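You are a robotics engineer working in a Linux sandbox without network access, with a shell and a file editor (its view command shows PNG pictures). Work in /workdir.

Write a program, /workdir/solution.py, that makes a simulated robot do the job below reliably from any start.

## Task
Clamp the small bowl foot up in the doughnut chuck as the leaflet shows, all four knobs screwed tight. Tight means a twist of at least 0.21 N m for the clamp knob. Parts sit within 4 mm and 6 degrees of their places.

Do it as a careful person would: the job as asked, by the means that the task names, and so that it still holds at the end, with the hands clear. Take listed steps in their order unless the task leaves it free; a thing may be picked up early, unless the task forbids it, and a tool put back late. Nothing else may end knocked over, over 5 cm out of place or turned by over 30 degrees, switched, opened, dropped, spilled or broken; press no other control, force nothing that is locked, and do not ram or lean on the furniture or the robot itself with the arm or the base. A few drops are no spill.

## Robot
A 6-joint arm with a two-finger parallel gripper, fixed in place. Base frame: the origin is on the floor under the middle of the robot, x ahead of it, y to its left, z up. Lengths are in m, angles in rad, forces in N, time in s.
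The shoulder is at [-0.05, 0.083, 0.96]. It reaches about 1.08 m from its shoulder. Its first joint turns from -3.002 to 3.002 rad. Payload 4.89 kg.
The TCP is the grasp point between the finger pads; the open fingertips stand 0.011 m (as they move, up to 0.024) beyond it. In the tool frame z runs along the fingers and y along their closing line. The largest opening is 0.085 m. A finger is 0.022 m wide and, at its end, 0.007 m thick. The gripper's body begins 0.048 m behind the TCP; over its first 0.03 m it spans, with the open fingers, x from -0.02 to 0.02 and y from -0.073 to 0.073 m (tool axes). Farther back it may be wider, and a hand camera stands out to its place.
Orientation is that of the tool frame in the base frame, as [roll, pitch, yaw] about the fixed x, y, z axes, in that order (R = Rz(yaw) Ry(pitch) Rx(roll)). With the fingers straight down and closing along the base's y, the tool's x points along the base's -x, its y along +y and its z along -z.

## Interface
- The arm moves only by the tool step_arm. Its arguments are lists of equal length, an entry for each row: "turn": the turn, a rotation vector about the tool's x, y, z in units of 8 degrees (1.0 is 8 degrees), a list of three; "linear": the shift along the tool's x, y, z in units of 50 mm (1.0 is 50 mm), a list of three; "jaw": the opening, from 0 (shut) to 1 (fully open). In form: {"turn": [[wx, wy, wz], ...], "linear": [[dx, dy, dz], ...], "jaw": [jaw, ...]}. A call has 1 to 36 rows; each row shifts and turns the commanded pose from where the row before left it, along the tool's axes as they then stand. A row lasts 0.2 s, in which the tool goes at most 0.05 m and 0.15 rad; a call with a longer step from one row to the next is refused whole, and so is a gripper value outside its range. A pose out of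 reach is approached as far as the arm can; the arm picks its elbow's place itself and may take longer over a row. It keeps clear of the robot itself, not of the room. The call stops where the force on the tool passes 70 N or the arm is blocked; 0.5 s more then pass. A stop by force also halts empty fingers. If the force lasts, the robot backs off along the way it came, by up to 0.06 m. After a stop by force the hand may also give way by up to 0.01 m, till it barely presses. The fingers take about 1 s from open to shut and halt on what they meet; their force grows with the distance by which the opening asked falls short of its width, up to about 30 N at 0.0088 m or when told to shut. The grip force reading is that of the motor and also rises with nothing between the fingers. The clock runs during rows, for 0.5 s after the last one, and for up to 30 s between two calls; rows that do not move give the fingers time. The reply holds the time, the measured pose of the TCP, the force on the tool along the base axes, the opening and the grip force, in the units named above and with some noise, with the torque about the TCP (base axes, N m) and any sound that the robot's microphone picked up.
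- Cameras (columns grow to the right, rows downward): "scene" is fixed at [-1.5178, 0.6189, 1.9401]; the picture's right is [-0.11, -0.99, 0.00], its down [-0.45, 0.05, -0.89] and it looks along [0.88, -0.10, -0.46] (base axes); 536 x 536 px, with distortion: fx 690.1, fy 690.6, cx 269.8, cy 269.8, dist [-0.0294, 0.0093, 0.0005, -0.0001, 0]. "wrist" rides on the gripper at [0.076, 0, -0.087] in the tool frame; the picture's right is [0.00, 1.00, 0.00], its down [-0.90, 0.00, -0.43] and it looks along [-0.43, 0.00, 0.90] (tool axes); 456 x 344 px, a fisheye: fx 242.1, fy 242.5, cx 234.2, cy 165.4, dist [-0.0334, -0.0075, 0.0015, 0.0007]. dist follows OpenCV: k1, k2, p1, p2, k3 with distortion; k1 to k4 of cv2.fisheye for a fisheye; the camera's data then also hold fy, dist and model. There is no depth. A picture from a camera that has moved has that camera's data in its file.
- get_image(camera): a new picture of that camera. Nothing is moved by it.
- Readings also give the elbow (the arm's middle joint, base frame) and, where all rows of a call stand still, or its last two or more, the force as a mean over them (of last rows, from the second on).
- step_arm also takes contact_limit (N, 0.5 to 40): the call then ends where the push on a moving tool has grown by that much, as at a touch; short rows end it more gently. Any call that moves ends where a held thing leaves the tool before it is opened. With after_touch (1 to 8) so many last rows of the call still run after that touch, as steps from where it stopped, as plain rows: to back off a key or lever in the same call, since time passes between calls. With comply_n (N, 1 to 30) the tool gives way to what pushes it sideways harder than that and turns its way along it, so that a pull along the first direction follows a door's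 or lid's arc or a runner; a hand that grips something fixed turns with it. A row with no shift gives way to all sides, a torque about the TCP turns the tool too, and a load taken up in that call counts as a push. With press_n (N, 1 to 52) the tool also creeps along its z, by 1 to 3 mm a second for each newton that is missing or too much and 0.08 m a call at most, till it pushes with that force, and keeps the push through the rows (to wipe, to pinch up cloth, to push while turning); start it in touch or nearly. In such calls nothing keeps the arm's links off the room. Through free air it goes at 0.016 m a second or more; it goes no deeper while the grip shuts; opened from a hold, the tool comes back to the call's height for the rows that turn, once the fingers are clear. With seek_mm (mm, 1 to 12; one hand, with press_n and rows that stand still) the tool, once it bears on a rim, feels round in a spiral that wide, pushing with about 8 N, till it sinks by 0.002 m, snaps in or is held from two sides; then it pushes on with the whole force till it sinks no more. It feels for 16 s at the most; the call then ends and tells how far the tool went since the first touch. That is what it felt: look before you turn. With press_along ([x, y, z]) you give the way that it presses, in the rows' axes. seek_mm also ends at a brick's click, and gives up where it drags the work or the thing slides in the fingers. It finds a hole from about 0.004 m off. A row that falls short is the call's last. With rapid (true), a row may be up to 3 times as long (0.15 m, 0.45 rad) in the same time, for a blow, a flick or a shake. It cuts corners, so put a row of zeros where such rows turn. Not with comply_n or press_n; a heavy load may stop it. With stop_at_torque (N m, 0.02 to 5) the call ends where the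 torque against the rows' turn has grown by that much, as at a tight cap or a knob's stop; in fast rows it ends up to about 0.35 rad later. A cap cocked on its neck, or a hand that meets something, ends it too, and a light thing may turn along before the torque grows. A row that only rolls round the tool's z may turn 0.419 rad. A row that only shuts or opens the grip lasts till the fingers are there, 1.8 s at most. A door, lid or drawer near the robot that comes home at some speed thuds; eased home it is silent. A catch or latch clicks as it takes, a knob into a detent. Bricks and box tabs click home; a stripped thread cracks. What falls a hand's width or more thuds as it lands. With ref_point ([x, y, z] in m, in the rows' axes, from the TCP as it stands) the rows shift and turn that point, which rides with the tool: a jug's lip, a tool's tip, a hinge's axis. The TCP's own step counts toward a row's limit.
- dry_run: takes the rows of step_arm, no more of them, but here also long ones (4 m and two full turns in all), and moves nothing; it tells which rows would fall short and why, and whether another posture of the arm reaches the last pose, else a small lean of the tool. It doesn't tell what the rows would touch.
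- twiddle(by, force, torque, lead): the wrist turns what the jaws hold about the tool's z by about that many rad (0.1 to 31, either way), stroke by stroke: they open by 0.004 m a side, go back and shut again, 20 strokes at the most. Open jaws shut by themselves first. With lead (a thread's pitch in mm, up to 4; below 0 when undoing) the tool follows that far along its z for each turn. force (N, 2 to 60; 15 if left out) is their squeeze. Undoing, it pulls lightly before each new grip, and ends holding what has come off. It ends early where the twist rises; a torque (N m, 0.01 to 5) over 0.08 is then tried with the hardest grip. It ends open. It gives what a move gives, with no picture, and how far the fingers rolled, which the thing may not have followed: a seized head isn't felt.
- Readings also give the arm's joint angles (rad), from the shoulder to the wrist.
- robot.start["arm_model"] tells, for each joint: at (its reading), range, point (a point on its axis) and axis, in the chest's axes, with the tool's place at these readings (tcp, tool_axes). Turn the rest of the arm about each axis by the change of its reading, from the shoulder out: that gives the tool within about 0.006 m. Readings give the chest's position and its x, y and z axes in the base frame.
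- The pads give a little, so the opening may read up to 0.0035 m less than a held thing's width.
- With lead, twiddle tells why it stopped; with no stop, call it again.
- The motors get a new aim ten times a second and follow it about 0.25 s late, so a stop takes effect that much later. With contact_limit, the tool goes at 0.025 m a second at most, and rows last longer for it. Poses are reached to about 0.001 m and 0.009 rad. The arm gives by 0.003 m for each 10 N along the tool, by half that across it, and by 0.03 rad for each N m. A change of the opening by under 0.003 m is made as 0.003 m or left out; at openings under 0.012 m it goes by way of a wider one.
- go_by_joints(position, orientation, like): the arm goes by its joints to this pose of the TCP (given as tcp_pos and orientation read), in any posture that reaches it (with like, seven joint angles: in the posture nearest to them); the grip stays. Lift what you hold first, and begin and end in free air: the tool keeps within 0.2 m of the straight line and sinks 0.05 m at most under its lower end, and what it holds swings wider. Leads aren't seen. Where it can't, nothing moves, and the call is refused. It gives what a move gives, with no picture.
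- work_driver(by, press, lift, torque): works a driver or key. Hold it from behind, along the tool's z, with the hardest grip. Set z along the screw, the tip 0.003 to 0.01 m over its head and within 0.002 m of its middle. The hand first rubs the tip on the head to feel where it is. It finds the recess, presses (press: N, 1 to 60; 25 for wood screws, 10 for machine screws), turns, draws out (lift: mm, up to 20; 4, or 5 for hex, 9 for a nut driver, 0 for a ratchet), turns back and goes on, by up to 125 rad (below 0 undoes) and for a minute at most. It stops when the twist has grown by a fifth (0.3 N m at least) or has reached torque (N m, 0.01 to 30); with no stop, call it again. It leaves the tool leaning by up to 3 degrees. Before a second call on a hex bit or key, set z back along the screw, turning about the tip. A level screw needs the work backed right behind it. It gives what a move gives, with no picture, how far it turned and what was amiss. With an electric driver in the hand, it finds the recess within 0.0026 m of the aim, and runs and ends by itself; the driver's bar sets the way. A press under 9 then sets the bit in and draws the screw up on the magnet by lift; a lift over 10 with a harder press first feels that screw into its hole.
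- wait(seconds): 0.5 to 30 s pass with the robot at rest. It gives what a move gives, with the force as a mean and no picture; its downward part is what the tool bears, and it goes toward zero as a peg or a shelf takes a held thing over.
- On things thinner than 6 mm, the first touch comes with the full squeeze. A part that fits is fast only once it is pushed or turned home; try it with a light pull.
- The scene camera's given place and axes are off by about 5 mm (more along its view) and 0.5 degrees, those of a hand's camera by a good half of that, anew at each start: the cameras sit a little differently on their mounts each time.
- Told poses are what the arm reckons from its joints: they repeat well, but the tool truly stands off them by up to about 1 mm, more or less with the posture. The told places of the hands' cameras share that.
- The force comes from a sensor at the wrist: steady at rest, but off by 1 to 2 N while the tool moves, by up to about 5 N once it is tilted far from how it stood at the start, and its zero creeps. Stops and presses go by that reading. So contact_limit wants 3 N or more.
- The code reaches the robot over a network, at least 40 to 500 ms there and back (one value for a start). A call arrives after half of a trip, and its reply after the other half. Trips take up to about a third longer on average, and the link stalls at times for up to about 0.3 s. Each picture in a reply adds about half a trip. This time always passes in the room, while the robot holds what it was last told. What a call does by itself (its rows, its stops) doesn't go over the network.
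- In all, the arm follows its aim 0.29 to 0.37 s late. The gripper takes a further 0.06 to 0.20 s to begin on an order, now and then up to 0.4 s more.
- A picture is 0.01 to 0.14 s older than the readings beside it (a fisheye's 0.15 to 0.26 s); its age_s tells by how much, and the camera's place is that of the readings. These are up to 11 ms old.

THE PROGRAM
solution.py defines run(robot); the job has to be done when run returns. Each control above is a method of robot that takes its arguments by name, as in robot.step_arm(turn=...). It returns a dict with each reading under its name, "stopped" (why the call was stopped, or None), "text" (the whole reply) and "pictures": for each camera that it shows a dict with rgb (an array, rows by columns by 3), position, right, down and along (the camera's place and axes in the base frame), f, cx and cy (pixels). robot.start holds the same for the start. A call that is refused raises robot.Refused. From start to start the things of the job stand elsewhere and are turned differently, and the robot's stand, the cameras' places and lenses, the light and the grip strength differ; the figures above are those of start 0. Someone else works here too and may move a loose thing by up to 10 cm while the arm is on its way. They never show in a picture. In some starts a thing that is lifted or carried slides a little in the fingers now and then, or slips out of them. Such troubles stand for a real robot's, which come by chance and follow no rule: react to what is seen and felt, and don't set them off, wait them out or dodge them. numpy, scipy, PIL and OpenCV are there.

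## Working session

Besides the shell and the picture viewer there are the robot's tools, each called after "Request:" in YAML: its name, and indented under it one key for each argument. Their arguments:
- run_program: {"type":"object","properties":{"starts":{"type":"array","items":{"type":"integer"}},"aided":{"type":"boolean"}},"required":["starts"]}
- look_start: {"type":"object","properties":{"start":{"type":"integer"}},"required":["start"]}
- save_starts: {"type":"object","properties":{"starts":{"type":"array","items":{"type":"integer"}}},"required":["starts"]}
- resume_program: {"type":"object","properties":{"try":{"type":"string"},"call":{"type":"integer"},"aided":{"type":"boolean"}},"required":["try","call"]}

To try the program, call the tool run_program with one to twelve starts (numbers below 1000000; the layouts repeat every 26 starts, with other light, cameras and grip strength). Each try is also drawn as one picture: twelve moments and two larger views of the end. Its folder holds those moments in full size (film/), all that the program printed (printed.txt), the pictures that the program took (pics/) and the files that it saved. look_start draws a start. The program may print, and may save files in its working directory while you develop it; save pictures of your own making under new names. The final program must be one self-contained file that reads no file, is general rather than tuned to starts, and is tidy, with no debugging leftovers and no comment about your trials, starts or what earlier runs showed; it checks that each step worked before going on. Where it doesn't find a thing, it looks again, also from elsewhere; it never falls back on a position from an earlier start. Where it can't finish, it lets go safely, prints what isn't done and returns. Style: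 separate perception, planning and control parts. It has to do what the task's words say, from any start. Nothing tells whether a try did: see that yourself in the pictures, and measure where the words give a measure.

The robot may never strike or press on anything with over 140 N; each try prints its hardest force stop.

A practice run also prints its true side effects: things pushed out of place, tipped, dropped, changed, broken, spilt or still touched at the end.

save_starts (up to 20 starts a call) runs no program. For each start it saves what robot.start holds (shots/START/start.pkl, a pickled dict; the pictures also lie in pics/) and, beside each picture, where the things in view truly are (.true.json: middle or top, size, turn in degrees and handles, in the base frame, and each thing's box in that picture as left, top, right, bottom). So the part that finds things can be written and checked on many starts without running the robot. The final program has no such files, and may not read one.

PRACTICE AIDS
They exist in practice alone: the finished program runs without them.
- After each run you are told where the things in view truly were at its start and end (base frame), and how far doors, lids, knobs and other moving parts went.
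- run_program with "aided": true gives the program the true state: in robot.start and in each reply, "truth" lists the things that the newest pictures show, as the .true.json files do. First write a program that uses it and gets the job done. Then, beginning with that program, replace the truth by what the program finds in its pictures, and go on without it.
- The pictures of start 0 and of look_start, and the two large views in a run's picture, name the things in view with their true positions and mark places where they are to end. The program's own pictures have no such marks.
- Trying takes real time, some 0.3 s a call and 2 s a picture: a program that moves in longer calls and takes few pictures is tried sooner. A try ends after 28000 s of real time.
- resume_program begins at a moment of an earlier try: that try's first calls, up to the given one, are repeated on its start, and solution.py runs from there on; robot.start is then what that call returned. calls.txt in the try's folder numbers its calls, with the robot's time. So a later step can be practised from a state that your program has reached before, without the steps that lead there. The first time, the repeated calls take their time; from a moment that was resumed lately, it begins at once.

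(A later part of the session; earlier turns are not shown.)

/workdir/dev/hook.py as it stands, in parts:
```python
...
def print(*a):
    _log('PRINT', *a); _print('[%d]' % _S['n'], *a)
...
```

Request:
resume_program:
  try: "046_start10416"
  call: 27

```text
start 10416: the program ran to its end; ended at 247 s after 56 calls; force stops 0; side effects: none; picture: runs/047_start10416/film.png
truly, at the start (base frame, m): centring block middle [0.931, 0.362, 0.76], turned -71.0 degrees; rim pad middle [0.294, 0.826, 0.744], turned 66.0 degrees; small tenoned bowl middle [0.606, 0.257, 0.77], turned -50.0 degrees; cork collar middle [0.16, 0.708, 0.744], turned -164.0 degrees; clamp ring middle [0.397, 0.625, 0.746], turned -30.0 degrees; stop sleeve middle [0.686, 0.177, 0.771], turned -39.0 degrees; stop sleeve middle [0.723, 0.111, 0.771], turned -94.0 degrees; stop sleeve middle [0.796, 0.386, 0.771], turned -81.0 degrees; stop sleeve middle [0.735, 0.185, 0.771], turned 170.0 degrees; clamp knob middle [0.485, 0.495, 0.749], turned 150.0 degrees; clamp knob middle [0.461, 0.367, 0.749], turned -79.0 degrees; clamp knob middle [0.269, 0.519, 0.749], turned 126.0 degrees; shaft guide middle [0.091, 0.822, 0.744], turned -45.0 degrees; mill spring middle [0.027, 0.843, 0.748], turned -45.0 degrees; ring burr middle [-0.005, 0.896, 0.749], turned -45.0 degrees; brass spacer middle [0.098, 0.899, 0.744], turned -45.0 degrees
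truly, at the end (base frame, m): centring block middle [0.586, 0.447, 0.816], turned -27.0 degrees; rim pad middle [0.294, 0.826, 0.744], turned 66.0 degrees; small tenoned bowl middle [0.606, 0.257, 0.77], turned -50.0 degrees; cork collar middle [0.16, 0.708, 0.744], turned -164.0 degrees; clamp ring middle [0.397, 0.625, 0.746], turned -30.0 degrees; stop sleeve middle [0.686, 0.177, 0.771], turned -39.0 degrees; stop sleeve middle [0.723, 0.111, 0.771], turned -94.0 degrees; stop sleeve middle [0.796, 0.386, 0.771], turned -81.0 degrees; stop sleeve middle [0.735, 0.185, 0.771], turned 170.0 degrees; clamp knob middle [0.415, 0.467, 0.749], turned -135.0 degrees; clamp knob middle [0.461, 0.367, 0.749], turned -79.0 degrees; clamp knob middle [0.269, 0.519, 0.749], turned 126.0 degrees; doughnut chuck leaflet middle [0.707, 0.622, 0.887], turned -45.0 degrees
[21] Trying again: the hand touched something on its way.
[30] Trying again: the hand touched something on its way.
[42] Trying again: the hand touched something on its way.
[56] seated centring block
[56] end division by zero
calls 56 pics 12 cpu 34
```

```bash
cd /workdir && cut -c1-165 runs/047_start10416/log.txt | head -40
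```

```text
  1    0.0 LOOK 0 _resume
  1    0.0 TAKE clamp knob [-0.037  0.105  0.009] tilt 0 lean 12 yaw -75 seats False cost 0.0019
  2   77.2    step 36  [0.4635 0.5061 0.8511] gap 0.0851 F [-0.4 -0.8 -0.6]    
  3   78.5    step 3  [0.4631 0.5063 0.8366] gap 0.0851 F [-0.1 -0.7  0.3]    
  4   80.5    step 3  [0.4631 0.5062 0.8366] gap 0.0439 F [ 0.  -0.9  0.3]    
  5   80.5 LOOK 1 take
  5   80.5 ADJ [ 0.4 -0.3  0. ] 
  6   82.6    step 3  [0.4631 0.5063 0.8367] gap 0.0439 F [ 0.2 -0.7  0.1]    
  7   86.9    step 18 {'contact_limit': 6} [0.4763 0.4993 0.7681] gap 0.0439 F [-0.7 -0.4 -0.6]    
  8   88.7    step 3  [0.4763 0.4994 0.7684] gap 0.0320 F [-0.3 -0.7  0. ]    
  9   90.2    step 4 {'contact_limit': 15} [0.4761 0.4993 0.7801] gap 0.0320 F [ 0. -1. -1.]    
 10   92.1    step 6 {'contact_limit': 15} [0.4585 0.5073 0.78  ] gap 0.0320 F [ 0.1 -1.3 -0.9]    
 11   93.9    step 5  [0.4584 0.5071 0.8382] gap 0.0320 F [-0.5 -0.9 -1.1]    
 12   93.9 LOOK 2 check_load
 12   93.9 HELD clamp knob moved [-0.2 -0.  -0.8] hits 34 share 0.85 tilt 0.0 yaw -0.0 
 13   99.3    step 22  [0.408  0.4599 0.8003] gap 0.0320 F [-0.5 -0.2 -0.1]    
 14  102.2    step 19 {'contact_limit': 4.0} [0.408  0.4598 0.7681] gap 0.0320 F [-0.2  0.5  0. ] in row 11: the force on the tool changed by as much as was asked; t
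 15  103.7    step 3  [0.408  0.4598 0.7681] gap 0.0439 F [ 0.2  0.5 -0.3]    
 16  106.2    step 9 {'contact_limit': 10} [0.4074 0.4599 0.7994] gap 0.0439 F [-0.9  0.9 -0.9]    
 16  106.2 TAKE clamp knob [ 0.098 -0.003  0.009] tilt 0 lean 12 yaw 0 seats False cost 0.0165
 17  118.7    step 21  [0.6755 0.5315 0.8359] gap 0.0439 F [-1.9 -2.   0.7]    
 18  118.7 LOOK 3 take
 18  118.7 ADJ [0. 0. 0.] 
 19  120.7    step 3  [0.6756 0.5314 0.8364] gap 0.0439 F [-2.3 -2.8  1.8]    
 20  123.4    step 18 {'contact_limit': 6} [0.6713 0.5275 0.8072] gap 0.0439 F [-1.4 -2.1  1. ] in row 10: the force on the tool changed by as much as was asked; t  
 21  125.1    step 5  [0.6751 0.5323 0.8349] gap 0.0439 F [-0.6 -1.5 -0.2]    
 21  125.1 PRINT Trying again: the hand touched something on its way.
 22  132.8    step 34  [0.6324 0.5785 0.9376] gap 0.0439 F [ 0.4 -0.7  0. ]    
 23  134.7    step 3  [0.6324 0.5784 0.9376] gap 0.0848 F [ 0.4 -0.7  0.1]    
 24  134.7 LOOK 4 search
 24  134.7 LEAD clamp knob [ 0.1   -0.002  0.01 ] 1
 24  134.7 TRACES hits 48 share 0.91 tilt 0.0 yaw -1.7  [ 0.098 -0.003  0.009] fill 0.22
 24  134.7 TAKE clamp knob [ 0.098 -0.003  0.009] tilt 0 lean 12 yaw -2 seats False cost 0.0382
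 25  153.0    step 33  [0.6761 0.5316 0.8358] gap 0.0848 F [-1.2 -2.9  0.9]    
 26  155.0    step 3  [0.6764 0.5315 0.8362] gap 0.0439 F [-1.3 -1.9  0.8]    
 27  155.0 LOOK 5 take
 27  155.0 ADJ [0. 0. 0.] 
 28  157.0    step 3  [0.6764 0.5314 0.8362] gap 0.0439 F [-1.2 -2.2  0.4]    
 29  160.2    step 18 {'contact_limit': 6} [0.6699 0.5259 0.7958] gap 0.0439 F [-2.8 -2.6  0.2] in row 13: the force on the tool changed by as much as was asked; t  
 30  162.2    step 6  [0.676  0.5315 0.8352] gap 0.0439 F [-1.4 -2.5 -0.4]    
```

```bash
cd /workdir && ls runs/047_start10416/film; sed -n 41,62p runs/047_start10416/log.txt | cut -c1-150; python3 - <<'E'
import cv2,glob,numpy as np
F=sorted(glob.glob('/workdir/runs/047_start10416/film/*.png'))
im=[cv2.imread(f) for f in F]; print([i.shape for i in im][:2])
E
```

```text
00_0s.png
01_17s.png
02_48s.png
03_61s.png
04_77s.png
05_94s.png
06_106s.png
07_133s.png
08_162s.png
09_184s.png
10_227s.png
11_247s.png
 30  162.2 PRINT Trying again: the hand touched something on its way.
 31  169.6    step 33  [0.6325 0.5781 0.9379] gap 0.0439 F [-0.2 -1.7 -0.7]    
 32  171.6    step 3  [0.6325 0.5781 0.9379] gap 0.0851 F [ 0.  -1.5 -0.5]    
 33  171.6 LOOK 6 search
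 34  180.4    step 36  [0.65   0.527  0.9381] gap 0.0851 F [-0.1 -1.4 -0.5]    
 35  183.9    step 14  [0.6521 0.5218 0.8648] gap 0.0851 F [-0.2 -0.9 -0.3]    
 36  183.9 LOOK 7 search
 36  183.9 LEAD clamp knob [ 0.1   -0.003  0.01 ] 2
 36  183.9 TRACES hits 85 share 0.97 tilt 0.0 yaw 6.8  [ 0.098 -0.003  0.009] fill 0.35
 36  183.9 TAKE clamp knob [ 0.098 -0.003  0.009] tilt 0 lean 12 yaw -8 seats False cost 0.0666
 37  200.3    step 24  [0.6785 0.5295 0.8355] gap 0.0851 F [-0.8 -2.3  0.7]    
 38  202.2    step 3  [0.6782 0.5293 0.8353] gap 0.0432 F [-1.  -1.9  0.6]    
 39  202.2 LOOK 8 take
 39  202.2 ADJ [0. 0. 0.] 
 40  204.2    step 3  [0.6782 0.5293 0.8353] gap 0.0432 F [-0.8 -2.1  0.5]    
 41  207.1    step 18 {'contact_limit': 6} [0.6726 0.5242 0.801 ] gap 0.0432 F [-2.3 -1.9  0.6] in row 12: the force on the tool changed by as much as
 42  209.1    step 6  [0.6788 0.5294 0.8362] gap 0.0432 F [-1.1 -2.7  0. ]    
 42  209.1 PRINT Trying again: the hand touched something on its way.
 42  209.1 TAKE centring block [ 0.184 -0.305  0.02 ] tilt 0 lean 24 yaw -45 seats True cost 0.0087
 43  214.8    step 23  [0.8961 0.3617 0.8604] gap 0.0432 F [-0.2 -0.1 -0.9]    
 44  214.8 LOOK 9 take
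 44  214.8 ADJ [-1.   0.9  0. ] 
[(400, 640, 3), (400, 640, 3)]
```

```bash
cd /workdir && ls && ls src dev && wc -l src/* && diff -r src dev/src_v7
```

```text
dev
pics
runs
shots
solution.py
src
start0
view
dev:
build.py
c1.py
c2.py
c3.py
c4.py
c5.py
c6.py
c7.py
c8.py
c9.py
calib.pkl
collect.py
common.py
d1.py
d2.py
d3.py
drop.py
drop2.py
e1.py
e10.py
e11.py
e12.py
e13.py
e14.py
e15.py
e16.py
e17.py
e18.py
e19.py
e2.py
e3.py
e4.py
e5.py
e6.py
e7.py
e8.py
e9.py
f1.py
final_candidate_1.py
final_candidate_2.py
geom.py
hook.py
lg.sh
lib0.py
m2.py
m3.py
mont.py
p1.py
p2.py
p3.py
p4.py
plan.py
probe.py
replay.py
resume.py
scenes.pkl
src_v1
src_v2
src_v3
src_v4
src_v5
src_v6
src_v7
sub.py
sv
t1.py
t10.py
t11.py
t12.py
t13.py
t2.py
t20.py
t21.py
t22.py
t23.py
t24.py
t25.py
t26.py
t27.py
t28.py
t29.py
t3.py
t30.py
t31.py
t32.py
t4.py
t5.py
t6.py
t7.py
t8.py
t9.py
under.py
x0.py
x1.py
x2.py
x3.py

src:
00_head.py
05_dims.py
10_camera.py
12_bench.py
14_edges.py
16_fit.py
17_parts.py
18_fallen.py
20_scene.py
30_kin.py
32_space.py
34_plan.py
40_arm.py
50_job.py
   121 src/00_head.py
   116 src/05_dims.py
   183 src/10_camera.py
   129 src/12_bench.py
   110 src/14_edges.py
    56 src/16_fit.py
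   172 src/17_parts.py
   109 src/18_fallen.py
   137 src/20_scene.py
    77 src/30_kin.py
   133 src/32_space.py
   375 src/34_plan.py
   121 src/40_arm.py
   404 src/50_job.py
  2243 total
diff -r src/34_plan.py dev/src_v7/34_plan.py
72,76c72,73
< def grips_standing(thing, lean, corner):
<     """A part on either end is gripped across its axis, or by its wall if it is a ring.
< 
<     A knob may also be held toward the fingertips' upper corner, up to `corner` from their middle.
<     """
---
> def grips_standing(thing, lean, to_seat):
>     """A part on either end is gripped across its axis, or by its wall if it is a ring; a knob to screw, dead centre."""
88,91c85,87
<         if kind is KNOB and corner:
<             up_the_tip = min(0.011 + corner, 0.0135 / max(np.sin(lean), 0.1))
<             contacts += [(sign * (0.011 - up_the_tip), max(0.0015 + up_the_tip * np.sin(lean), tips))
<                          for sign in ((way,) if lean else (1, -1))]
---
>             if kind is KNOB and not to_seat and (lean == 0 or lean > 0.7):
>                 # Close by the chuck it is taken with a corner of the fingertips; under it, with the upper corner.
>                 contacts += [(-0.004 * way, 0.0015 + 0.015 * np.sin(lean))] if lean else [(0.005, tips), (-0.005, tips)]
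97c93
< def grips(thing, lean, corner):
---
> def grips(thing, lean, to_seat):
101c97
<     return grips_lying(thing, lean) if thing.on_its_side else grips_standing(thing, lean, corner)
---
>     return grips_lying(thing, lean) if thing.on_its_side else grips_standing(thing, lean, to_seat)
141,144d136
<     def corner(self, seats_it):
<         """How far off the middle of the fingertips a knob may be held; not at all if it is to be screwed on."""
<         return 0.0 if seats_it else 0.005 if self.least > 0 else 0.0075
< 
193,194c185
<         nearer = bearing(self.kinematics.shoulder - thing.middle)
<         directions = heading(np.r_[away, nearer, away + np.array([0.7, -0.7, 1.4, -1.4, np.pi / 2, -np.pi / 2])])
---
>         directions = heading(np.array([away, bearing(self.kinematics.shoulder - thing.middle), away + 0.7, away - 0.7]))
219c210
<                 cost = (0.002 * abs(wrap(grip.yaw - self.scene.bench.yaw)) - min(room, ROOMY) - 4 * min(room, 0)
---
>                 cost = (0.002 * abs(wrap(grip.yaw - self.scene.bench.yaw)) - min(room, ROOMY)
228c219
<         ways, corner, best = self.ways_out(space, thing), self.corner(seats_it), None
---
>         ways, best = self.ways_out(space, thing), None
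230c221
<             picks = [self.pick_with(space, thing, *choice, ways) for choice in grips(thing, lean, corner)]
---
>             picks = [self.pick_with(space, thing, grip, frame, ways) for grip, frame in grips(thing, lean, seats_it)]
313,314c304
<         near = [choice for choice in grips(thing, pick.lean, self.corner(pick.seats_it))
<                 if choice[0].near(pick.grip, 0.015, 0.15)]
---
>         near = [choice for choice in grips(thing, pick.lean, pick.seats_it) if choice[0].near(pick.grip, 0.015, 0.15)]
```

```bash
cd /workdir && cat src/32_space.py && cat src/05_dims.py
```

```text
@lru_cache
def hand_points(gap):
    """Points on the hand in the tool frame, the margin to keep round each, and which lie behind the pads."""
    points = [circle(0.039, -back, 20)[0] for back in (0.1, 0.117, 0.134, 0.15)]
    plug = np.array([(-0.053, -0.018, -0.115), (-0.02, 0.018, -0.083)])
    for low, high in [*hand_boxes(gap), plug]:
        spacing = 0.008 if high[2] > -0.01 else 0.016
        marks = [np.linspace(a, b, int(np.ceil((b - a) / spacing - 0.01)) + 1) for a, b in zip(low, high)]
        box = np.array(list(product(*marks)))
        points.append(box[np.any((box == low) | (box == high), axis=1)])
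    points = np.concatenate(points)
    behind = points[:, 2] < finger_reach(gap) - 0.037
    camera = np.array([[0.08, 0, -0.097], [0.055, 0, -0.122]])
    return np.concatenate([points, camera]), np.r_[behind * 0.002, 0.02, 0.022], np.r_[behind, True, True]


def cylinders_of(thing, margin):
    """Rows of (middle, axis, radius, half height, bore) that cover a part."""
    rows, kind = [], thing.kind
    for (below, low), (above, high) in zip(kind.profile, kind.profile[1:]):
        cuts = np.linspace(0, 1, int(abs(above - below) / 0.005) + 2) if high > low else []
        for first, last in zip(cuts, cuts[1:]):
            radius = max(below + first * (above - below), below + last * (above - below))
            middle = thing.frame.to_base(UP * (low + (first + last) / 2 * (high - low)))
            bore = kind.bore - margin if kind.bore > 0.01 else -1.0
            half = (last - first) * (high - low) / 2
            rows.append([*middle, *thing.frame.R[:, 2], radius + margin, half + margin, bore])
    return rows


def post(foot, radius, height):
    return [*(foot + UP * height / 2), *UP, radius, height / 2, -1.0]


def cylinder_distance(points, cylinders):
    middles, axes, (radius, half, bore) = cylinders[:, :3], cylinders[:, 3:6], cylinders[:, 6:].T
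    along = points @ axes.T - np.sum(middles * axes, 1)
    square = np.sum(points ** 2, 1)[:, None] - 2 * points @ middles.T + np.sum(middles ** 2, 1)
    out = np.sqrt(np.maximum(square - along ** 2, 0))
    out, along = np.maximum(out - radius, bore - out), np.abs(along) - half
    return np.min(np.hypot(np.maximum(out, 0), np.maximum(along, 0)) + np.minimum(np.maximum(out, along), 0), axis=1)


class Space:
    """What the arm has to keep clear of."""

    CARD_HEIGHT, CARD_LEAN = 0.31, np.radians(22)

    def __init__(self, kinematics, bench, chuck, seated=(), loose=(), clutter=()):
        self.kinematics, self.bench = kinematics, bench
        rows = [post(chuck.p - UP * (CHUCK_THICKNESS + 0.001), CHUCK_RADIUS + 0.001, CHUCK_THICKNESS + 0.001),
                post(at_height(chuck.p, BENCH_Z), 0.045, CHUCK_Z - BENCH_Z), post(chuck.p, 0.005, PIN_HEIGHT)]
        rows += [post(foot, STUD_RADIUS + 0.001, STUD_HEIGHT) for foot in chuck.to_base(STUDS)]
        rows += [row for thing in seated for row in cylinders_of(thing, 0.0005)]
        rows += [row for thing in loose for row in cylinders_of(thing, 0.002)]
        self.cylinders = np.array(rows + [post(*piece) for piece in clutter])

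    def distance(self, points):
        """From each point to the nearest obstacle, the bench top aside."""
        x, y, z = self.bench.frame.to_tool(points).T
        (_, right), (back, left) = self.bench.low, self.bench.high
        distances = [cylinder_distance(points, self.cylinders), back - x, y - right, left + 0.1 - y]
        for foot, right, left in self.bench.cards:
            face = (foot - x) * np.cos(self.CARD_LEAN) + z * np.sin(self.CARD_LEAN)
            beyond = np.stack([face, np.maximum(right - y, y - left), z - self.CARD_HEIGHT])
            distances.append(np.linalg.norm(np.maximum(beyond, 0), axis=0) + np.minimum(beyond.max(0), 0) - 0.003)
        return np.min(distances, 0)

    def room(self, pose, gap, load=None, target=None):
        """Least clearance of arm, hand and load (points in the tool frame); negative where the pose is out of reach.

        `target` (cylinders) is a part that only the finger pads may come near.
        """
        balls = self.kinematics.balls(pose)
        if balls is None:
            return -0.01
        points, margins, behind = hand_points(round(gap, 3))
        points = pose.to_base(points)
        room = np.inf if target is None else np.min(cylinder_distance(points[behind], target) - margins[behind]) + 0.006
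        points, margins = np.concatenate([points, balls[0]]), np.r_[margins, balls[1]]
        above = np.min(points[:, 2] - margins) - BENCH_Z
        if above < 0.0005:
            return above - 0.003
        if load is not None:
            room = min(room, self.distance(pose.to_base(load)).min())
        return min(room, np.min(self.distance(points) - margins))

    def least_room(self, poses, gap, enough, **options):
        """Least room over some poses; it stops counting once that is under `enough`."""
        room = np.inf
        for pose in poses:
            room = min(room, self.room(pose, gap, **options))
            if room < enough:
                break
        return room

    def route(self, start, end, gap, load=None):
        """Corners of a clear way from one pose to another, level above the loose parts."""
        if end.near(start, 0.012, 0.1):
            return [start, end]
        hanging = np.concatenate([hand_points(round(gap, 3))[0], np.zeros((0, 3)) if load is None else load])
        lowest = BENCH_Z + 0.085 - min(np.min(hanging @ pose.R[2]) for pose in (start, end))
        level = max(start.p[2], end.p[2], lowest)
        ends = [(pose, self.room(pose, gap, load)) for pose in (start, end)]

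        def over(pose, rise, pull):
            """Above a pose, drawn toward the chuck's front by parts of the way (across, along), or hanging plumb."""
            place = self.bench.frame.to_tool(pose.p)
            place[:2] += np.multiply(pull[:2], [-0.08, 0.05] - place[:2])
            place = at_height(self.bench.frame.to_base(place), level + rise)
            return Pose.hand(place, pose.yaw) if pull[2] else Pose(place, pose.R)

        def clear(pose, margin):
            eased = [room - 0.002 + 4 * margin * np.linalg.norm(pose.p - near.p) for near, room in ends]
            return self.room(pose, gap, load) > min(margin, *eased)

        def way_by(rise, first, last, steep):
            """Straight up by the part `steep` of the rise, across, and down likewise; with what speaks against it."""
            up, down = (pose.shifted(UP * steep * (level + rise - pose.p[2])) for pose in (start, end))
            way = [start, up, over(start, rise, first), over(end, rise, last), down, end]
            length = np.linalg.norm(np.diff([pose.p for pose in way], axis=0), axis=1).sum()
            return length - 0.4 * steep + 0.15 * (first[2] + last[2]), way

        rises = (0, 0.013, 0.04, 0.09, 0.16)
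        pulls = ((0, 0, False), (0.3, 0.3, False), (0.6, 0, False), (0.6, 0.6, False), (0, 0, True), (1, 1, True))
        ways = sorted((way_by(*choice) for choice in product(rises, pulls, pulls, (1, 0.6, 0.3, 0))),
                      key=lambda way: way[0])
        for margin, (_, way) in product((0.02, 0.006, 0.001), ways):
            if all(clear(pose, margin) for pose in self.kinematics.through(way, 0.02)):
                return way
        raise Trouble("no clear way for the arm")


# ------------------------------------------------------------------- the parts

# Tints of the materials (see `tint`), as differences from the bench's green.
WOOD = np.array([0.232, -0.225, 0.3])
PALE_WOOD = np.array([0.195, -0.188, 0.2])
RUBBER = np.array([-0.24, 0.37, -0.17])
CORK = np.array([0.36, -0.34, 0.19])
CHERRY = np.array([0.49, -0.31, -0.15])
RED = np.array([1.0, 0.06, -0.5])
PAPER = np.array([0.10, 0.055, 0.35])
STEEL = np.array([0.1, 0.06, 0.3])

# The chuck's frame lies in the middle of its disc's top, with a stud on its x axis.
CHUCK_Z, CHUCK_RADIUS, CHUCK_THICKNESS = BENCH_Z + 0.056, 0.096, 0.018
STUDS = 0.079 * heading(np.arange(4) * np.pi / 2)
STUD_RADIUS, STUD_HEIGHT, PIN_HEIGHT = 0.004, 0.084, 0.015


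@dataclass(frozen=True, eq=False)
class Kind:
    """A turned part; its frame lies in the middle of its underside."""
    name: str
    material: np.ndarray
    profile: tuple
    bore: float = 0.0

    @property
    def radius(self):
        return max(radius for radius, _ in self.profile)

    @property
    def height(self):
        return self.profile[-1][1]


BLOCK = Kind("centring block", PALE_WOOD,
             ((0.048, 0), (0.048, 0.014), (0.036, 0.028), (0.016, 0.028), (0.016, 0.040)))
PAD = Kind("rim pad", RUBBER, ((0.068, 0), (0.068, 0.008)), bore=0.049)
BOWL = Kind("bowl", CHERRY, ((0.0554, 0), (0.0554, 0.012), (0.053, 0.024), (0.0487, 0.035), (0.0415, 0.046),
                             (0.022, 0.046), (0.022, 0.060)))
COLLAR = Kind("cork collar", CORK, ((0.044, 0), (0.044, 0.008)), bore=0.023)
SLEEVE = Kind("stop sleeve", STEEL, ((0.0094, 0), (0.0094, 0.062)), bore=0.0045)
RING = Kind("clamp ring", WOOD, ((0.092, 0), (0.092, 0.012)), bore=0.034)
KNOB = Kind("clamp knob", RED, ((0.011, 0), (0.011, 0.006), (0.0153, 0.007), (0.0153, 0.018)), bore=0.0036)
RING_HOLE, KNOB_MOUTH = 0.005, 0.0044
THREAD, LEAD = 0.008, 0.00125   # how far a knob is screwed down, and by how much in one turn
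DISC = Kind("chuck", WOOD, ((CHUCK_RADIUS, 0), (CHUCK_RADIUS, CHUCK_THICKNESS)))
STUD = Kind("stud", STEEL, ((STUD_RADIUS, 0), (STUD_RADIUS, STUD_HEIGHT)))

# The leaflet's order, and for each part the places of its underside in the chuck's frame.
SEATS = {BLOCK: [0 * UP], PAD: [0 * UP], BOWL: [0.008 * UP], COLLAR: [0.054 * UP], SLEEVE: list(STUDS),
         RING: [0.062 * UP], KNOB: list(STUDS + 0.074 * UP)}
PARTS = tuple(SEATS)
FLAT, SYMMETRIC = (PAD, COLLAR, RING), (PAD, COLLAR, RING, SLEEVE)


@dataclass(eq=False)
class Thing:
    kind: Kind
    frame: Pose

    @property
    def middle(self):
        return self.frame.to_base(UP * self.kind.height / 2)

    @property
    def tilt(self):
        return angle_between(self.frame.R[:, 2], UP)

    @property
    def on_its_side(self):
        return self.kind in (SLEEVE, KNOB) and abs(np.cos(self.tilt)) < 0.7

    @property
    def stands_on_bench(self):
        return self.tilt < 0.001 and abs(self.frame.p[2] - BENCH_Z) < 0.0005

    def overlaps(self, other):
        """Whether another of its kind could not be where it is said to be, as this one is in the way."""
        x, y, z = (other.middle - self.middle) @ self.frame.R
        return np.hypot(x, y) < 1.7 * self.kind.radius and abs(z) < max(1.5 * self.kind.radius, 0.8 * self.kind.height)

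    def flipped(self):
        """The same body, taken to stand on its other end."""
        return Thing(self.kind, self.frame @ Pose(UP * self.kind.height, np.diag([1.0, -1.0, -1.0])))

    def resting(self):
        """Its stable poses on the bench at about this place."""
        kind, place, yaw = self.kind, at_height(self.middle, BENCH_Z), bearing(self.frame.R[:, 2])
        upright = Thing(kind, standing(place))
        spins = {KNOB: np.arange(8) * np.pi / 4, SLEEVE: (0, 0.3, -0.3)}.get(kind, ())
        lying = [along(kind, place + UP * kind.radius, heading(yaw + spin)) for spin in spins]
        return [upright] + [upright.flipped()] * (kind not in SYMMETRIC) + lying

    def surface(self, faces=True):
        """Points about 10 mm apart on the part's flank, and on the faces of a flat one."""
        profile = np.array(self.kind.profile)
        if faces and self.kind in FLAT:
            profile = np.array([(self.kind.bore, 0), *profile, (self.kind.bore, self.kind.height)])
        steps = np.r_[0, np.cumsum(np.linalg.norm(np.diff(profile, axis=0), axis=1))]
        marks = np.union1d(steps, np.arange(0, steps[-1], 0.012))
        rings = zip(np.interp(marks, steps, profile[:, 0]), np.interp(marks, steps, profile[:, 1]))
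        return self.frame.to_base(np.concatenate([circle(radius, height, max(8, int(radius * 700)))[0]
                                                  for radius, height in rings]))


def frames_along(axes):
    """Rotation matrices whose z lies along these directions."""
    side = unit(np.cross(axes, [0.31, 0.95, 0.02]))
    return np.stack([side, np.cross(axes, side), axes], -1)


def along(kind, middle, axis):
    return Thing(kind, Pose(middle - axis * kind.height / 2, frames_along(axis)))
```

```bash
cd /workdir && cat src/34_plan.py
```

```text
@dataclass(frozen=True)
class Hold:
    """How a part is held and seated; heights are measured from its underside."""
    width: float        # gap between the fingers on it
    tips: float         # height that the fingertips go down to
    offset: float = 0.0     # from its axis to the middle of the wall that is gripped
    lean: float = 0.0       # most that the hand may lean while seating it
    drop: float = 0.0       # left for it to fall, where the inner finger meets the part below
    ease: float = 0.0       # by which the hand rises before it lets go
    spare: float = 0.012    # by which the fingers open to let go
    along: float = 0.0      # where the fingertips go on its axis when it lies on its side


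HOLDS = {BLOCK: Hold(0.032, 0.030, lean=0.45),
         PAD: Hold(0.019, 0.003, offset=0.0575, drop=0.019, ease=0.004, spare=0.007),
         BOWL: Hold(0.044, 0.048, lean=0.45),
         COLLAR: Hold(0.023, 0.003, offset=0.0325, drop=0.011, ease=0.0005, spare=0.007),
         SLEEVE: Hold(0.019, 0.028, lean=1.0, along=0.036),
         RING: Hold(0.060, 0.003, offset=0.0625, spare=0.0045),
         KNOB: Hold(0.0315, 0.004, along=0.0105)}
SPINS = np.arange(24) * np.pi / 12
LEANS = np.radians([0, 12, 24, 35, 45, 54, 62, 67])
ROOMY, OPENING = 0.010, 0.012
LEAST_ROOMS = (0.001, -0.002, -0.005)   # beyond the margins of the obstacles; the smaller ones only in need


def slack(kind):
    """How far a part can slide down in the fingers and still be held."""
    return kind.height - HOLDS[kind].tips


def in_fingers(thing, tool, gap):
    """A held part in the tool frame. Along their closing line the fingers fix its place better than a picture can."""
    load = Thing(thing.kind, tool.inverse() @ thing.frame)
    across = np.sign(load.middle[1]) * (thing.kind.radius - gap / 2) * (thing.kind in FLAT)
    return Thing(thing.kind, load.frame.shifted([0, across - load.middle[1], 0]))


def tipped(kind, middle, tilt, yaw):
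    """Frame of a part whose axis is tipped by `tilt` toward `yaw`."""
    axes = turn(UP * yaw) @ turn([0, tilt, 0])
    return Pose(middle - axes[:, 2] * kind.height / 2, axes)


def grip_width(kind, held):
    """Gap between the fingers on a part that has this frame in the tool's."""
    return kind.height if abs(held.R[1, 2]) > 0.7 else HOLDS[kind].width


def tips_at(point, width, yaw, lean, aside=0.0):
    """Tool pose with the fingertips, `aside` from their middle, at a point."""
    hand = Pose.hand(point, yaw, lean)
    return hand.shifted(-hand.R @ [aside, 0, finger_reach(width)])


def grips_lying(thing, lean):
    """A part on its side is gripped across its axis or by its two ends."""
    kind, hold = thing.kind, HOLDS[thing.kind]
    depth = UP * max(-0.003, 0.002 + 0.011 * np.sin(lean) - kind.radius)
    frames = [tipped(kind, thing.middle, end.tilt, bearing(end.frame.R[:, 2]))
              for end in [thing] + [thing.flipped()] * (kind is SLEEVE)]
    for way in (1, -1):
        for frame in frames:
            point = frame.to_base(UP * hold.along) + depth
            yield tips_at(point, hold.width, bearing(-way * frame.R[:, 2]), way * lean), frame
        for side in (1, -1) if abs(np.cos(thing.tilt)) < 0.1 else ():
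            yield tips_at(thing.middle + depth, kind.height, bearing(side * frames[0].R[:, 1]), way * lean), frames[0]


def grips_standing(thing, lean, corner):
    """A part on either end is gripped across its axis, or by its wall if it is a ring.

    A knob may also be held toward the fingertips' upper corner, up to `corner` from their middle.
    """
    kind, hold, sink = thing.kind, HOLDS[thing.kind], 0.011 * np.sin(lean)
    base = thing.frame if thing.tilt < np.pi / 2 else thing.flipped().frame
    on_its_head = thing.tilt >= np.pi / 2 and kind not in SYMMETRIC
    tips = 0.002 if on_its_head else hold.tips
    for yaw, way, side in product(SPINS, (1, -1) if lean else (1,), (1, -1) if hold.offset else (0,)):
        frame = base @ tipped(kind, UP * kind.height / 2, np.pi, yaw + np.pi * (way > 0)) if on_its_head else base
        if kind is SLEEVE:
            contacts = product((-0.004 * way,) if lean else (0, 0.004, -0.004), (tips, tips + 0.012))
        else:
            aside, lowest = 0.006 * min(lean / 0.6, 1), max(tips - sink, 0.0012) if hold.offset else tips
            contacts = [(way * aside, lowest + sink - aside * np.sin(lean))]
        if kind is KNOB and corner:
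            up_the_tip = min(0.011 + corner, 0.0135 / max(np.sin(lean), 0.1))
            contacts += [(sign * (0.011 - up_the_tip), max(0.0015 + up_the_tip * np.sin(lean), tips))
                         for sign in ((way,) if lean else (1, -1))]
        for aside, height in contacts:
            point = side * hold.offset * heading(yaw + np.pi / 2) + UP * height
            yield base @ tips_at(point, hold.width, yaw, way * lean, aside), frame


def grips(thing, lean, corner):
    """Tool poses that close on a part, leaning by so much; each with the frame that the part is then held by."""
    if thing.kind in (BLOCK, BOWL) and thing.tilt > np.pi / 3:
        return ()
    return grips_lying(thing, lean) if thing.on_its_side else grips_standing(thing, lean, corner)


def steps_along(way, count):
    """So many shifts on each leg of a way that starts at zero."""
    return [start + part * (end - start) for start, end in zip([0 * UP, *way], way) if np.any(end != start)
            for part in np.arange(1, count + 1) / count]


@dataclass
class Pick:
    """A way to take a part: from `hover` to `grip`, then through the `exits`; `goals` are frames it may go to."""
    thing: Thing
    frame: Pose
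    hover: Pose
    grip: Pose
    exits: list
    cost: float
    lean: float = 0.0
    goals: tuple = ()
    seats_it: bool = False

    @property
    def width(self):
        return grip_width(self.thing.kind, self.grip.inverse() @ self.frame)


class Planner:
    """Chooses grips, places to put things, and places to look from.

    `least` is the room that the hand must have; poses near the `failed` ones are shunned.
    """

    def __init__(self, kinematics, scene):
        self.kinematics, self.scene = kinematics, scene
        self.failed, self.least = [], LEAST_ROOMS[0]

    def failures_near(self, pose):
        return sum(pose.near(failed, 0.03, 0.4) for failed in self.failed)

    def corner(self, seats_it):
        """How far off the middle of the fingertips a knob may be held; not at all if it is to be screwed on."""
        return 0.0 if seats_it else 0.005 if self.least > 0 else 0.0075

    def space(self, without=None):
        scene = self.scene
        return Space(self.kinematics, scene.bench, scene.chuck, scene.seated,
                     [thing for thing in scene.loose if thing is not without], scene.clutter)

    def space_at_step(self, kind, without):
        """The space as it will be when the parts before this kind are seated."""
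        scene, earlier = self.scene, PARTS[:PARTS.index(kind)]
        seated = [Thing(other, standing(seat)) for other in earlier for seat in scene.free_seats(other)]
        loose = [thing for thing in scene.loose if thing.kind not in earlier and thing is not without]
        return Space(self.kinematics, scene.bench, scene.chuck, scene.seated + seated, loose, scene.clutter)

    def seat_frames(self, kind):
        seats, yaw = self.scene.free_seats(kind), bearing(self.scene.chuck.R[:, 0])
        return [standing(seat, yaw + spin) for seat in seats for spin in (SPINS[::6] if kind is RING else SPINS)]

    @staticmethod
    def entry(kind, goal):
        """How far above a goal a part is brought before it is lowered by feel."""
        on_chuck = goal.p[2] > CHUCK_Z - 0.005
        return slack(kind) + 0.009 + (CHUCK_Z + STUD_HEIGHT - goal.p[2] if on_chuck else 0.01)

    def best_goal(self, space, kind, held, goals, first_will_do=False):
        """Of the frames that a held part may go to, the one with room and with the hand least turned."""
        hold, in_hand = HOLDS[kind], held.inverse()
        entries = [(goal @ in_hand).shifted(UP * self.entry(kind, goal)) for goal in goals]
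        awkwardness = [0.002 * abs(wrap(pose.yaw - self.scene.bench.yaw)) + 0.004 * self.failures_near(pose)
                       for pose in entries]
        best, best_score = None, -np.inf
        for index in np.argsort(awkwardness):
            if ROOMY - awkwardness[index] <= best_score:
                break
            goal, tool = goals[index], goals[index] @ in_hand
            if angle_between(tool.R[:, 2], -UP) > LEANS[-1] + 0.05:
                continue
            low = hold.drop + 0.012 if hold.offset and goal.p[2] > CHUCK_Z - 0.005 else 0.0
            poses = [tool.shifted(UP * rise) for rise in np.linspace(low, self.entry(kind, goal), 5)]
            room = space.least_room(poses, grip_width(kind, held) + hold.spare, self.least)
            if room >= self.least and min(room, ROOMY) - awkwardness[index] > best_score:
                best, best_score = goal, min(room, ROOMY) - awkwardness[index]
                if first_will_do:
                    break
        return best

    def ways_out(self, space, thing):
        """Shifts (a little up, aside, up) by which a part comes out freely, the shortest first."""
        points, away = thing.surface(), bearing(thing.middle - self.scene.chuck.p)
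        needed = min(space.distance(points).min() - 0.001, 0.004)
        nearer = bearing(self.kinematics.shoulder - thing.middle)
        directions = heading(np.r_[away, nearer, away + np.array([0.7, -0.7, 1.4, -1.4, np.pi / 2, -np.pi / 2])])

        def is_free(way):
            return all(space.distance(points + shift).min() > needed for shift in steps_along(way, 6))

        ways = []
        for slide in [0 * UP] + [length * direction for length in (0.02, 0.04, 0.07) for direction in directions]:
            lifts = (0.02, 0.012, 0.005, 0.0005) if slide.any() else (0.02,)
            free = list(filter(is_free, (np.cumsum([lift * UP, slide, (0.07 - lift) * UP], axis=0) for lift in lifts)))
            ways += free[:1] + free[1:][-1:]
        return ways

    @staticmethod
    def lean_cost(lean):
        return 0.015 * lean + 0.02 * lean ** 2

    def pick_with(self, space, thing, grip, frame, ways):
        """The pick that uses this grip, without goals as yet; None where the hand has no room."""
        width, target = grip_width(thing.kind, grip.inverse() @ frame), np.array(cylinders_of(thing, 0.0))
        backing = [grip.shifted(-back * grip.R[:, 2]) for back in (0, 0.015, 0.035, 0.07)]
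        room = space.least_room(backing, width + OPENING, self.least, target=target)
        for way in ways if room >= self.least else ():
            if space.least_room(map(grip.shifted, steps_along(way, 2)), width, self.least) >= self.least:
                hidden = 1 - np.mean(in_sight(thing.surface(), backing[-1].to_base(CAMERA), self.scene.screens()))
                at_limit = self.kinematics.balls(backing[-1].shifted(0.04 * UP)) is None
                cost = (0.002 * abs(wrap(grip.yaw - self.scene.bench.yaw)) - min(room, ROOMY) - 4 * min(room, 0)
                        + 0.01 * hidden + 0.01 * at_limit
                        + self.lean_cost(angle_between(grip.R[:, 2], -UP)) + 0.2 * (grip.p[2] - thing.middle[2])
                        + 0.02 * self.failures_near(backing[-1]) + 0.008 * (width != HOLDS[thing.kind].width))
                return Pick(thing, frame, backing[-1], grip, [grip.shifted(shift) for shift in way], cost)
        return None

    def plan(self, space, thing, leans, goals, seats_it):
        """The best pick of a part after which it can be put at one of the goals."""
        ways, corner, best = self.ways_out(space, thing), self.corner(seats_it), None
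        for lean in leans if ways else ():
            picks = [self.pick_with(space, thing, *choice, ways) for choice in grips(thing, lean, corner)]
            for pick in sorted(filter(None, picks), key=lambda pick: pick.cost)[:8]:
                if best and pick.cost >= best.cost:
                    break
                if self.best_goal(space, thing.kind, pick.grip.inverse() @ pick.frame, goals, first_will_do=True):
                    best = replace(pick, lean=lean, goals=goals, seats_it=seats_it)
            if best and best.cost < self.lean_cost(lean + 0.2) - 0.2 * ROOMY:
                break
        return best

    def plan_seating(self, thing, space=None):
        """A pick after which the part can go straight onto the chuck."""
        kind = thing.kind
        if thing.tilt > np.pi / 4 and kind not in SYMMETRIC:
            return None
        leans = LEANS[3:] if thing.on_its_side else LEANS[LEANS <= HOLDS[kind].lean]
        return self.plan(space or self.space(thing), thing, leans, self.seat_frames(kind), True)

    def rests_at(self, space, kind, spot, quarters):
        """Frames of a part that rests so many quarter turns from upright; on its side only where it can be stood up."""
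        if quarters != 1:
            return [tipped(kind, spot + UP * kind.height / 2, quarters * np.pi / 2, spin) for spin in SPINS]
        frames = [tipped(kind, spot + UP * kind.radius, np.pi / 2, yaw) for yaw in self.scene.bench.yaw + SPINS[6:19:2]]
        upright = self.rests_at(space, kind, spot, 0)
        return [frame for frame in frames if self.plan(space, Thing(kind, frame), LEANS[3:4], upright, False)]

    def plan_move(self, thing, leans, quarters):
        """A pick that brings a part to a free spot, to rest there so many quarter turns from upright."""
        space = self.space(thing)
        for spot in self.free_spots(space, thing.kind, thing.middle, thing):
            pick = self.plan(space, thing, leans, self.rests_at(space, thing.kind, spot, quarters), False)
            if pick:
                return pick
        return None

    def plan_shift(self, thing):
        """A pick that brings a part into the open, a quarter turn nearer to upright if there is room for that."""
        quarters = 1 if thing.on_its_side else 2 * (thing.kind is KNOB and thing.tilt > np.pi / 4)
        righting = self.plan_move(thing, LEANS[3:], quarters - 1) if quarters else None
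        return righting or self.plan_move(thing, LEANS, quarters)

    def plan_room(self, thing):
        """A pick that takes a close neighbour away from a part."""
        def gap(other):
            return apart(other.middle, thing.middle) - other.kind.radius - thing.kind.radius

        neighbours = sorted((other for other in self.scene.loose if other is not thing and gap(other) < 0.05), key=gap)
        return next(filter(None, map(self.plan_shift, neighbours)), None)

    def next_pick(self, kind):
        """The best way to get on with the parts of this kind; None where the hand has no room for any."""
        tries = list(product(LEAST_ROOMS, (self.plan_seating, self.plan_shift)))
        for self.least, plan in (*tries[:-2], (LEAST_ROOMS[0], self.plan_room), *tries[-2:]):
            picks = [pick for pick in map(plan, self.scene.loose_of(kind)) if pick]
            if picks:
                return min(picks, key=lambda pick: pick.cost)
        return None

    def early_shift(self):
        """A pick that moves a small part away from the chuck, if it could not be taken there in its turn."""
        for self.least, thing in product(LEAST_ROOMS, self.scene.loose_of(KNOB) + self.scene.loose_of(SLEEVE)):
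            if apart(thing.middle, self.scene.chuck.p) < 0.2:
                pick = not self.plan_seating(thing, self.space_at_step(thing.kind, thing)) and self.plan_shift(thing)
                if pick:
                    return pick
        return None

    def plan_nudge(self, thing, seat):
        """A pose with the shut fingertips over the high side of a hanging ring, from which they can draw it home."""
        kind, space = thing.kind, self.space(thing)
        high = bearing(seat - thing.frame.p - 0.05 * thing.frame.R[:, 2])
        for swerve in sorted(wrap(SPINS), key=abs):
            spot = (kind.bore + 0.015) * heading(high + swerve) + kind.height * UP
            for yaw in sorted(high + swerve + SPINS[::6], key=lambda yaw: abs(wrap(yaw - self.scene.bench.yaw))):
                over, home = (tips_at(place + spot, 0.0, yaw, 0.0) for place in (thing.frame.p + 0.035 * UP, seat))
                poses = [over, over.shifted(-0.03 * UP), home, home.shifted(0.06 * UP)]
                if space.least_room(poses, 0.0, 0.001) >= 0.001 and not self.failures_near(over):
                    return over
        raise Trouble(f"the hand has no room to press the {kind.name} down")

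    def adjusted(self, pick):
        """The same pick for the part's newest place; None if it has gone or the hand has no room any more."""
        thing, space = pick.thing, self.space(pick.thing)
        near = [choice for choice in grips(thing, pick.lean, self.corner(pick.seats_it))
                if choice[0].near(pick.grip, 0.015, 0.15)]
        if thing not in self.scene.loose or not near:
            return None
        held = pick.grip.to_tool(pick.frame.p)
        grip, frame = min(near, key=lambda choice: np.linalg.norm(choice[0].to_tool(choice[1].p) - held))
        self.least -= 0.001
        fresh = self.pick_with(space, thing, grip, frame, self.ways_out(space, thing))
        return fresh and replace(fresh, lean=pick.lean, goals=pick.goals, seats_it=pick.seats_it)

    def free_spots(self, space, kind, near, without=None, count=3):
        """A few places on the bench where a part stands free and can be taken for seating."""
        grid = Grid(self.scene.chuck.p, 0.3, 0.7, 0.015, self.scene.bench.yaw)
        points = grid.points(BENCH_Z).reshape(-1, 3)
        later = self.space_at_step(kind, without)
        around = np.min([where.distance(points + UP * z) for where in (space, later) for z in (0.005, 0.045)], 0)
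        around, edge = around - kind.radius, self.scene.bench.room_at(points) - kind.radius
        score = (np.minimum(around, 0.05) + 0.5 * np.minimum(edge, 0.08) - 0.08 * np.linalg.norm(points - near, axis=1)
                 - np.maximum(np.linalg.norm(points - self.kinematics.shoulder, axis=1) - 0.85, 0))
        score[(around < 0.008) | (edge < 0.015)] = -np.inf
        for _ in range(15):
            spot = points[score.argmax()]
            if score.max() == -np.inf or count == 0:
                return
            score[np.linalg.norm(points - spot, axis=1) < 0.05] = -np.inf
            if self.plan(later, Thing(kind, standing(spot)), LEANS[:1], self.seat_frames(kind), True):
                count -= 1
                yield spot

    def viewpoints(self, kind, point, distance):
        """Free poses from which the camera looks straight at a point, high enough to pass over a lost part."""
        space, poses = self.space(), []
        for swerve, lean in product((0, 0.75, -0.75, 1.5, -1.5, 2.2, -2.2), (-0.25, 0.05, 0.3, 0.65)):
            hand = Pose.hand(point, self.scene.bench.yaw + swerve, lean)
            pose = hand.shifted(-hand.R @ (CAMERA + distance * CAMERA_AXIS))
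            if (pose.p[2] > BENCH_Z + 0.08 + 1.5 * kind.radius and space.room(pose, OPEN) > 0.02
                    and not self.failures_near(pose)
                    and in_sight(point[None], pose.to_base(CAMERA), self.scene.screens())[0]):
                poses.append(pose)
        return poses

    def best_view(self, kind, camera, points, weights):
        """A pose that shows the thick of the weighted points, as far as it can be seen, and many of the others."""
        def gain(pose):
            return weights @ camera.shows(points, pose) * (1 - 0.04 * abs(wrap(pose.yaw - self.scene.bench.yaw)))

        crowding = (cdist(points, points) < 0.07) @ weights
        for focus in np.argsort(-weights * crowding)[:200]:
            poses = [pose for pose in self.viewpoints(kind, points[focus], max(0.3, 0.26 + kind.radius))
                     if camera.shows(points[[focus]], pose)[0] > 0.3]
            weights[focus] = 0
            if poses:
                return max(poses, key=gain)
        raise Trouble("no place to look from")

    def views_round(self, lead):
        """Three poses that show a lead from sides as different as may be, and from above if they can."""
        poses, eyes = self.viewpoints(lead.kind, lead.point, 0.2 + 1.5 * lead.kind.radius), [lead.view.place]
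        for _ in range(min(3, len(poses))):
            places = np.array([pose.to_base(CAMERA) for pose in poses])
            best = np.argmax(np.linalg.norm(places[:, None] - eyes, axis=-1).min(1) + 1.5 * places[:, 2])
            eyes.append(places[best])
            yield poses.pop(best)
```

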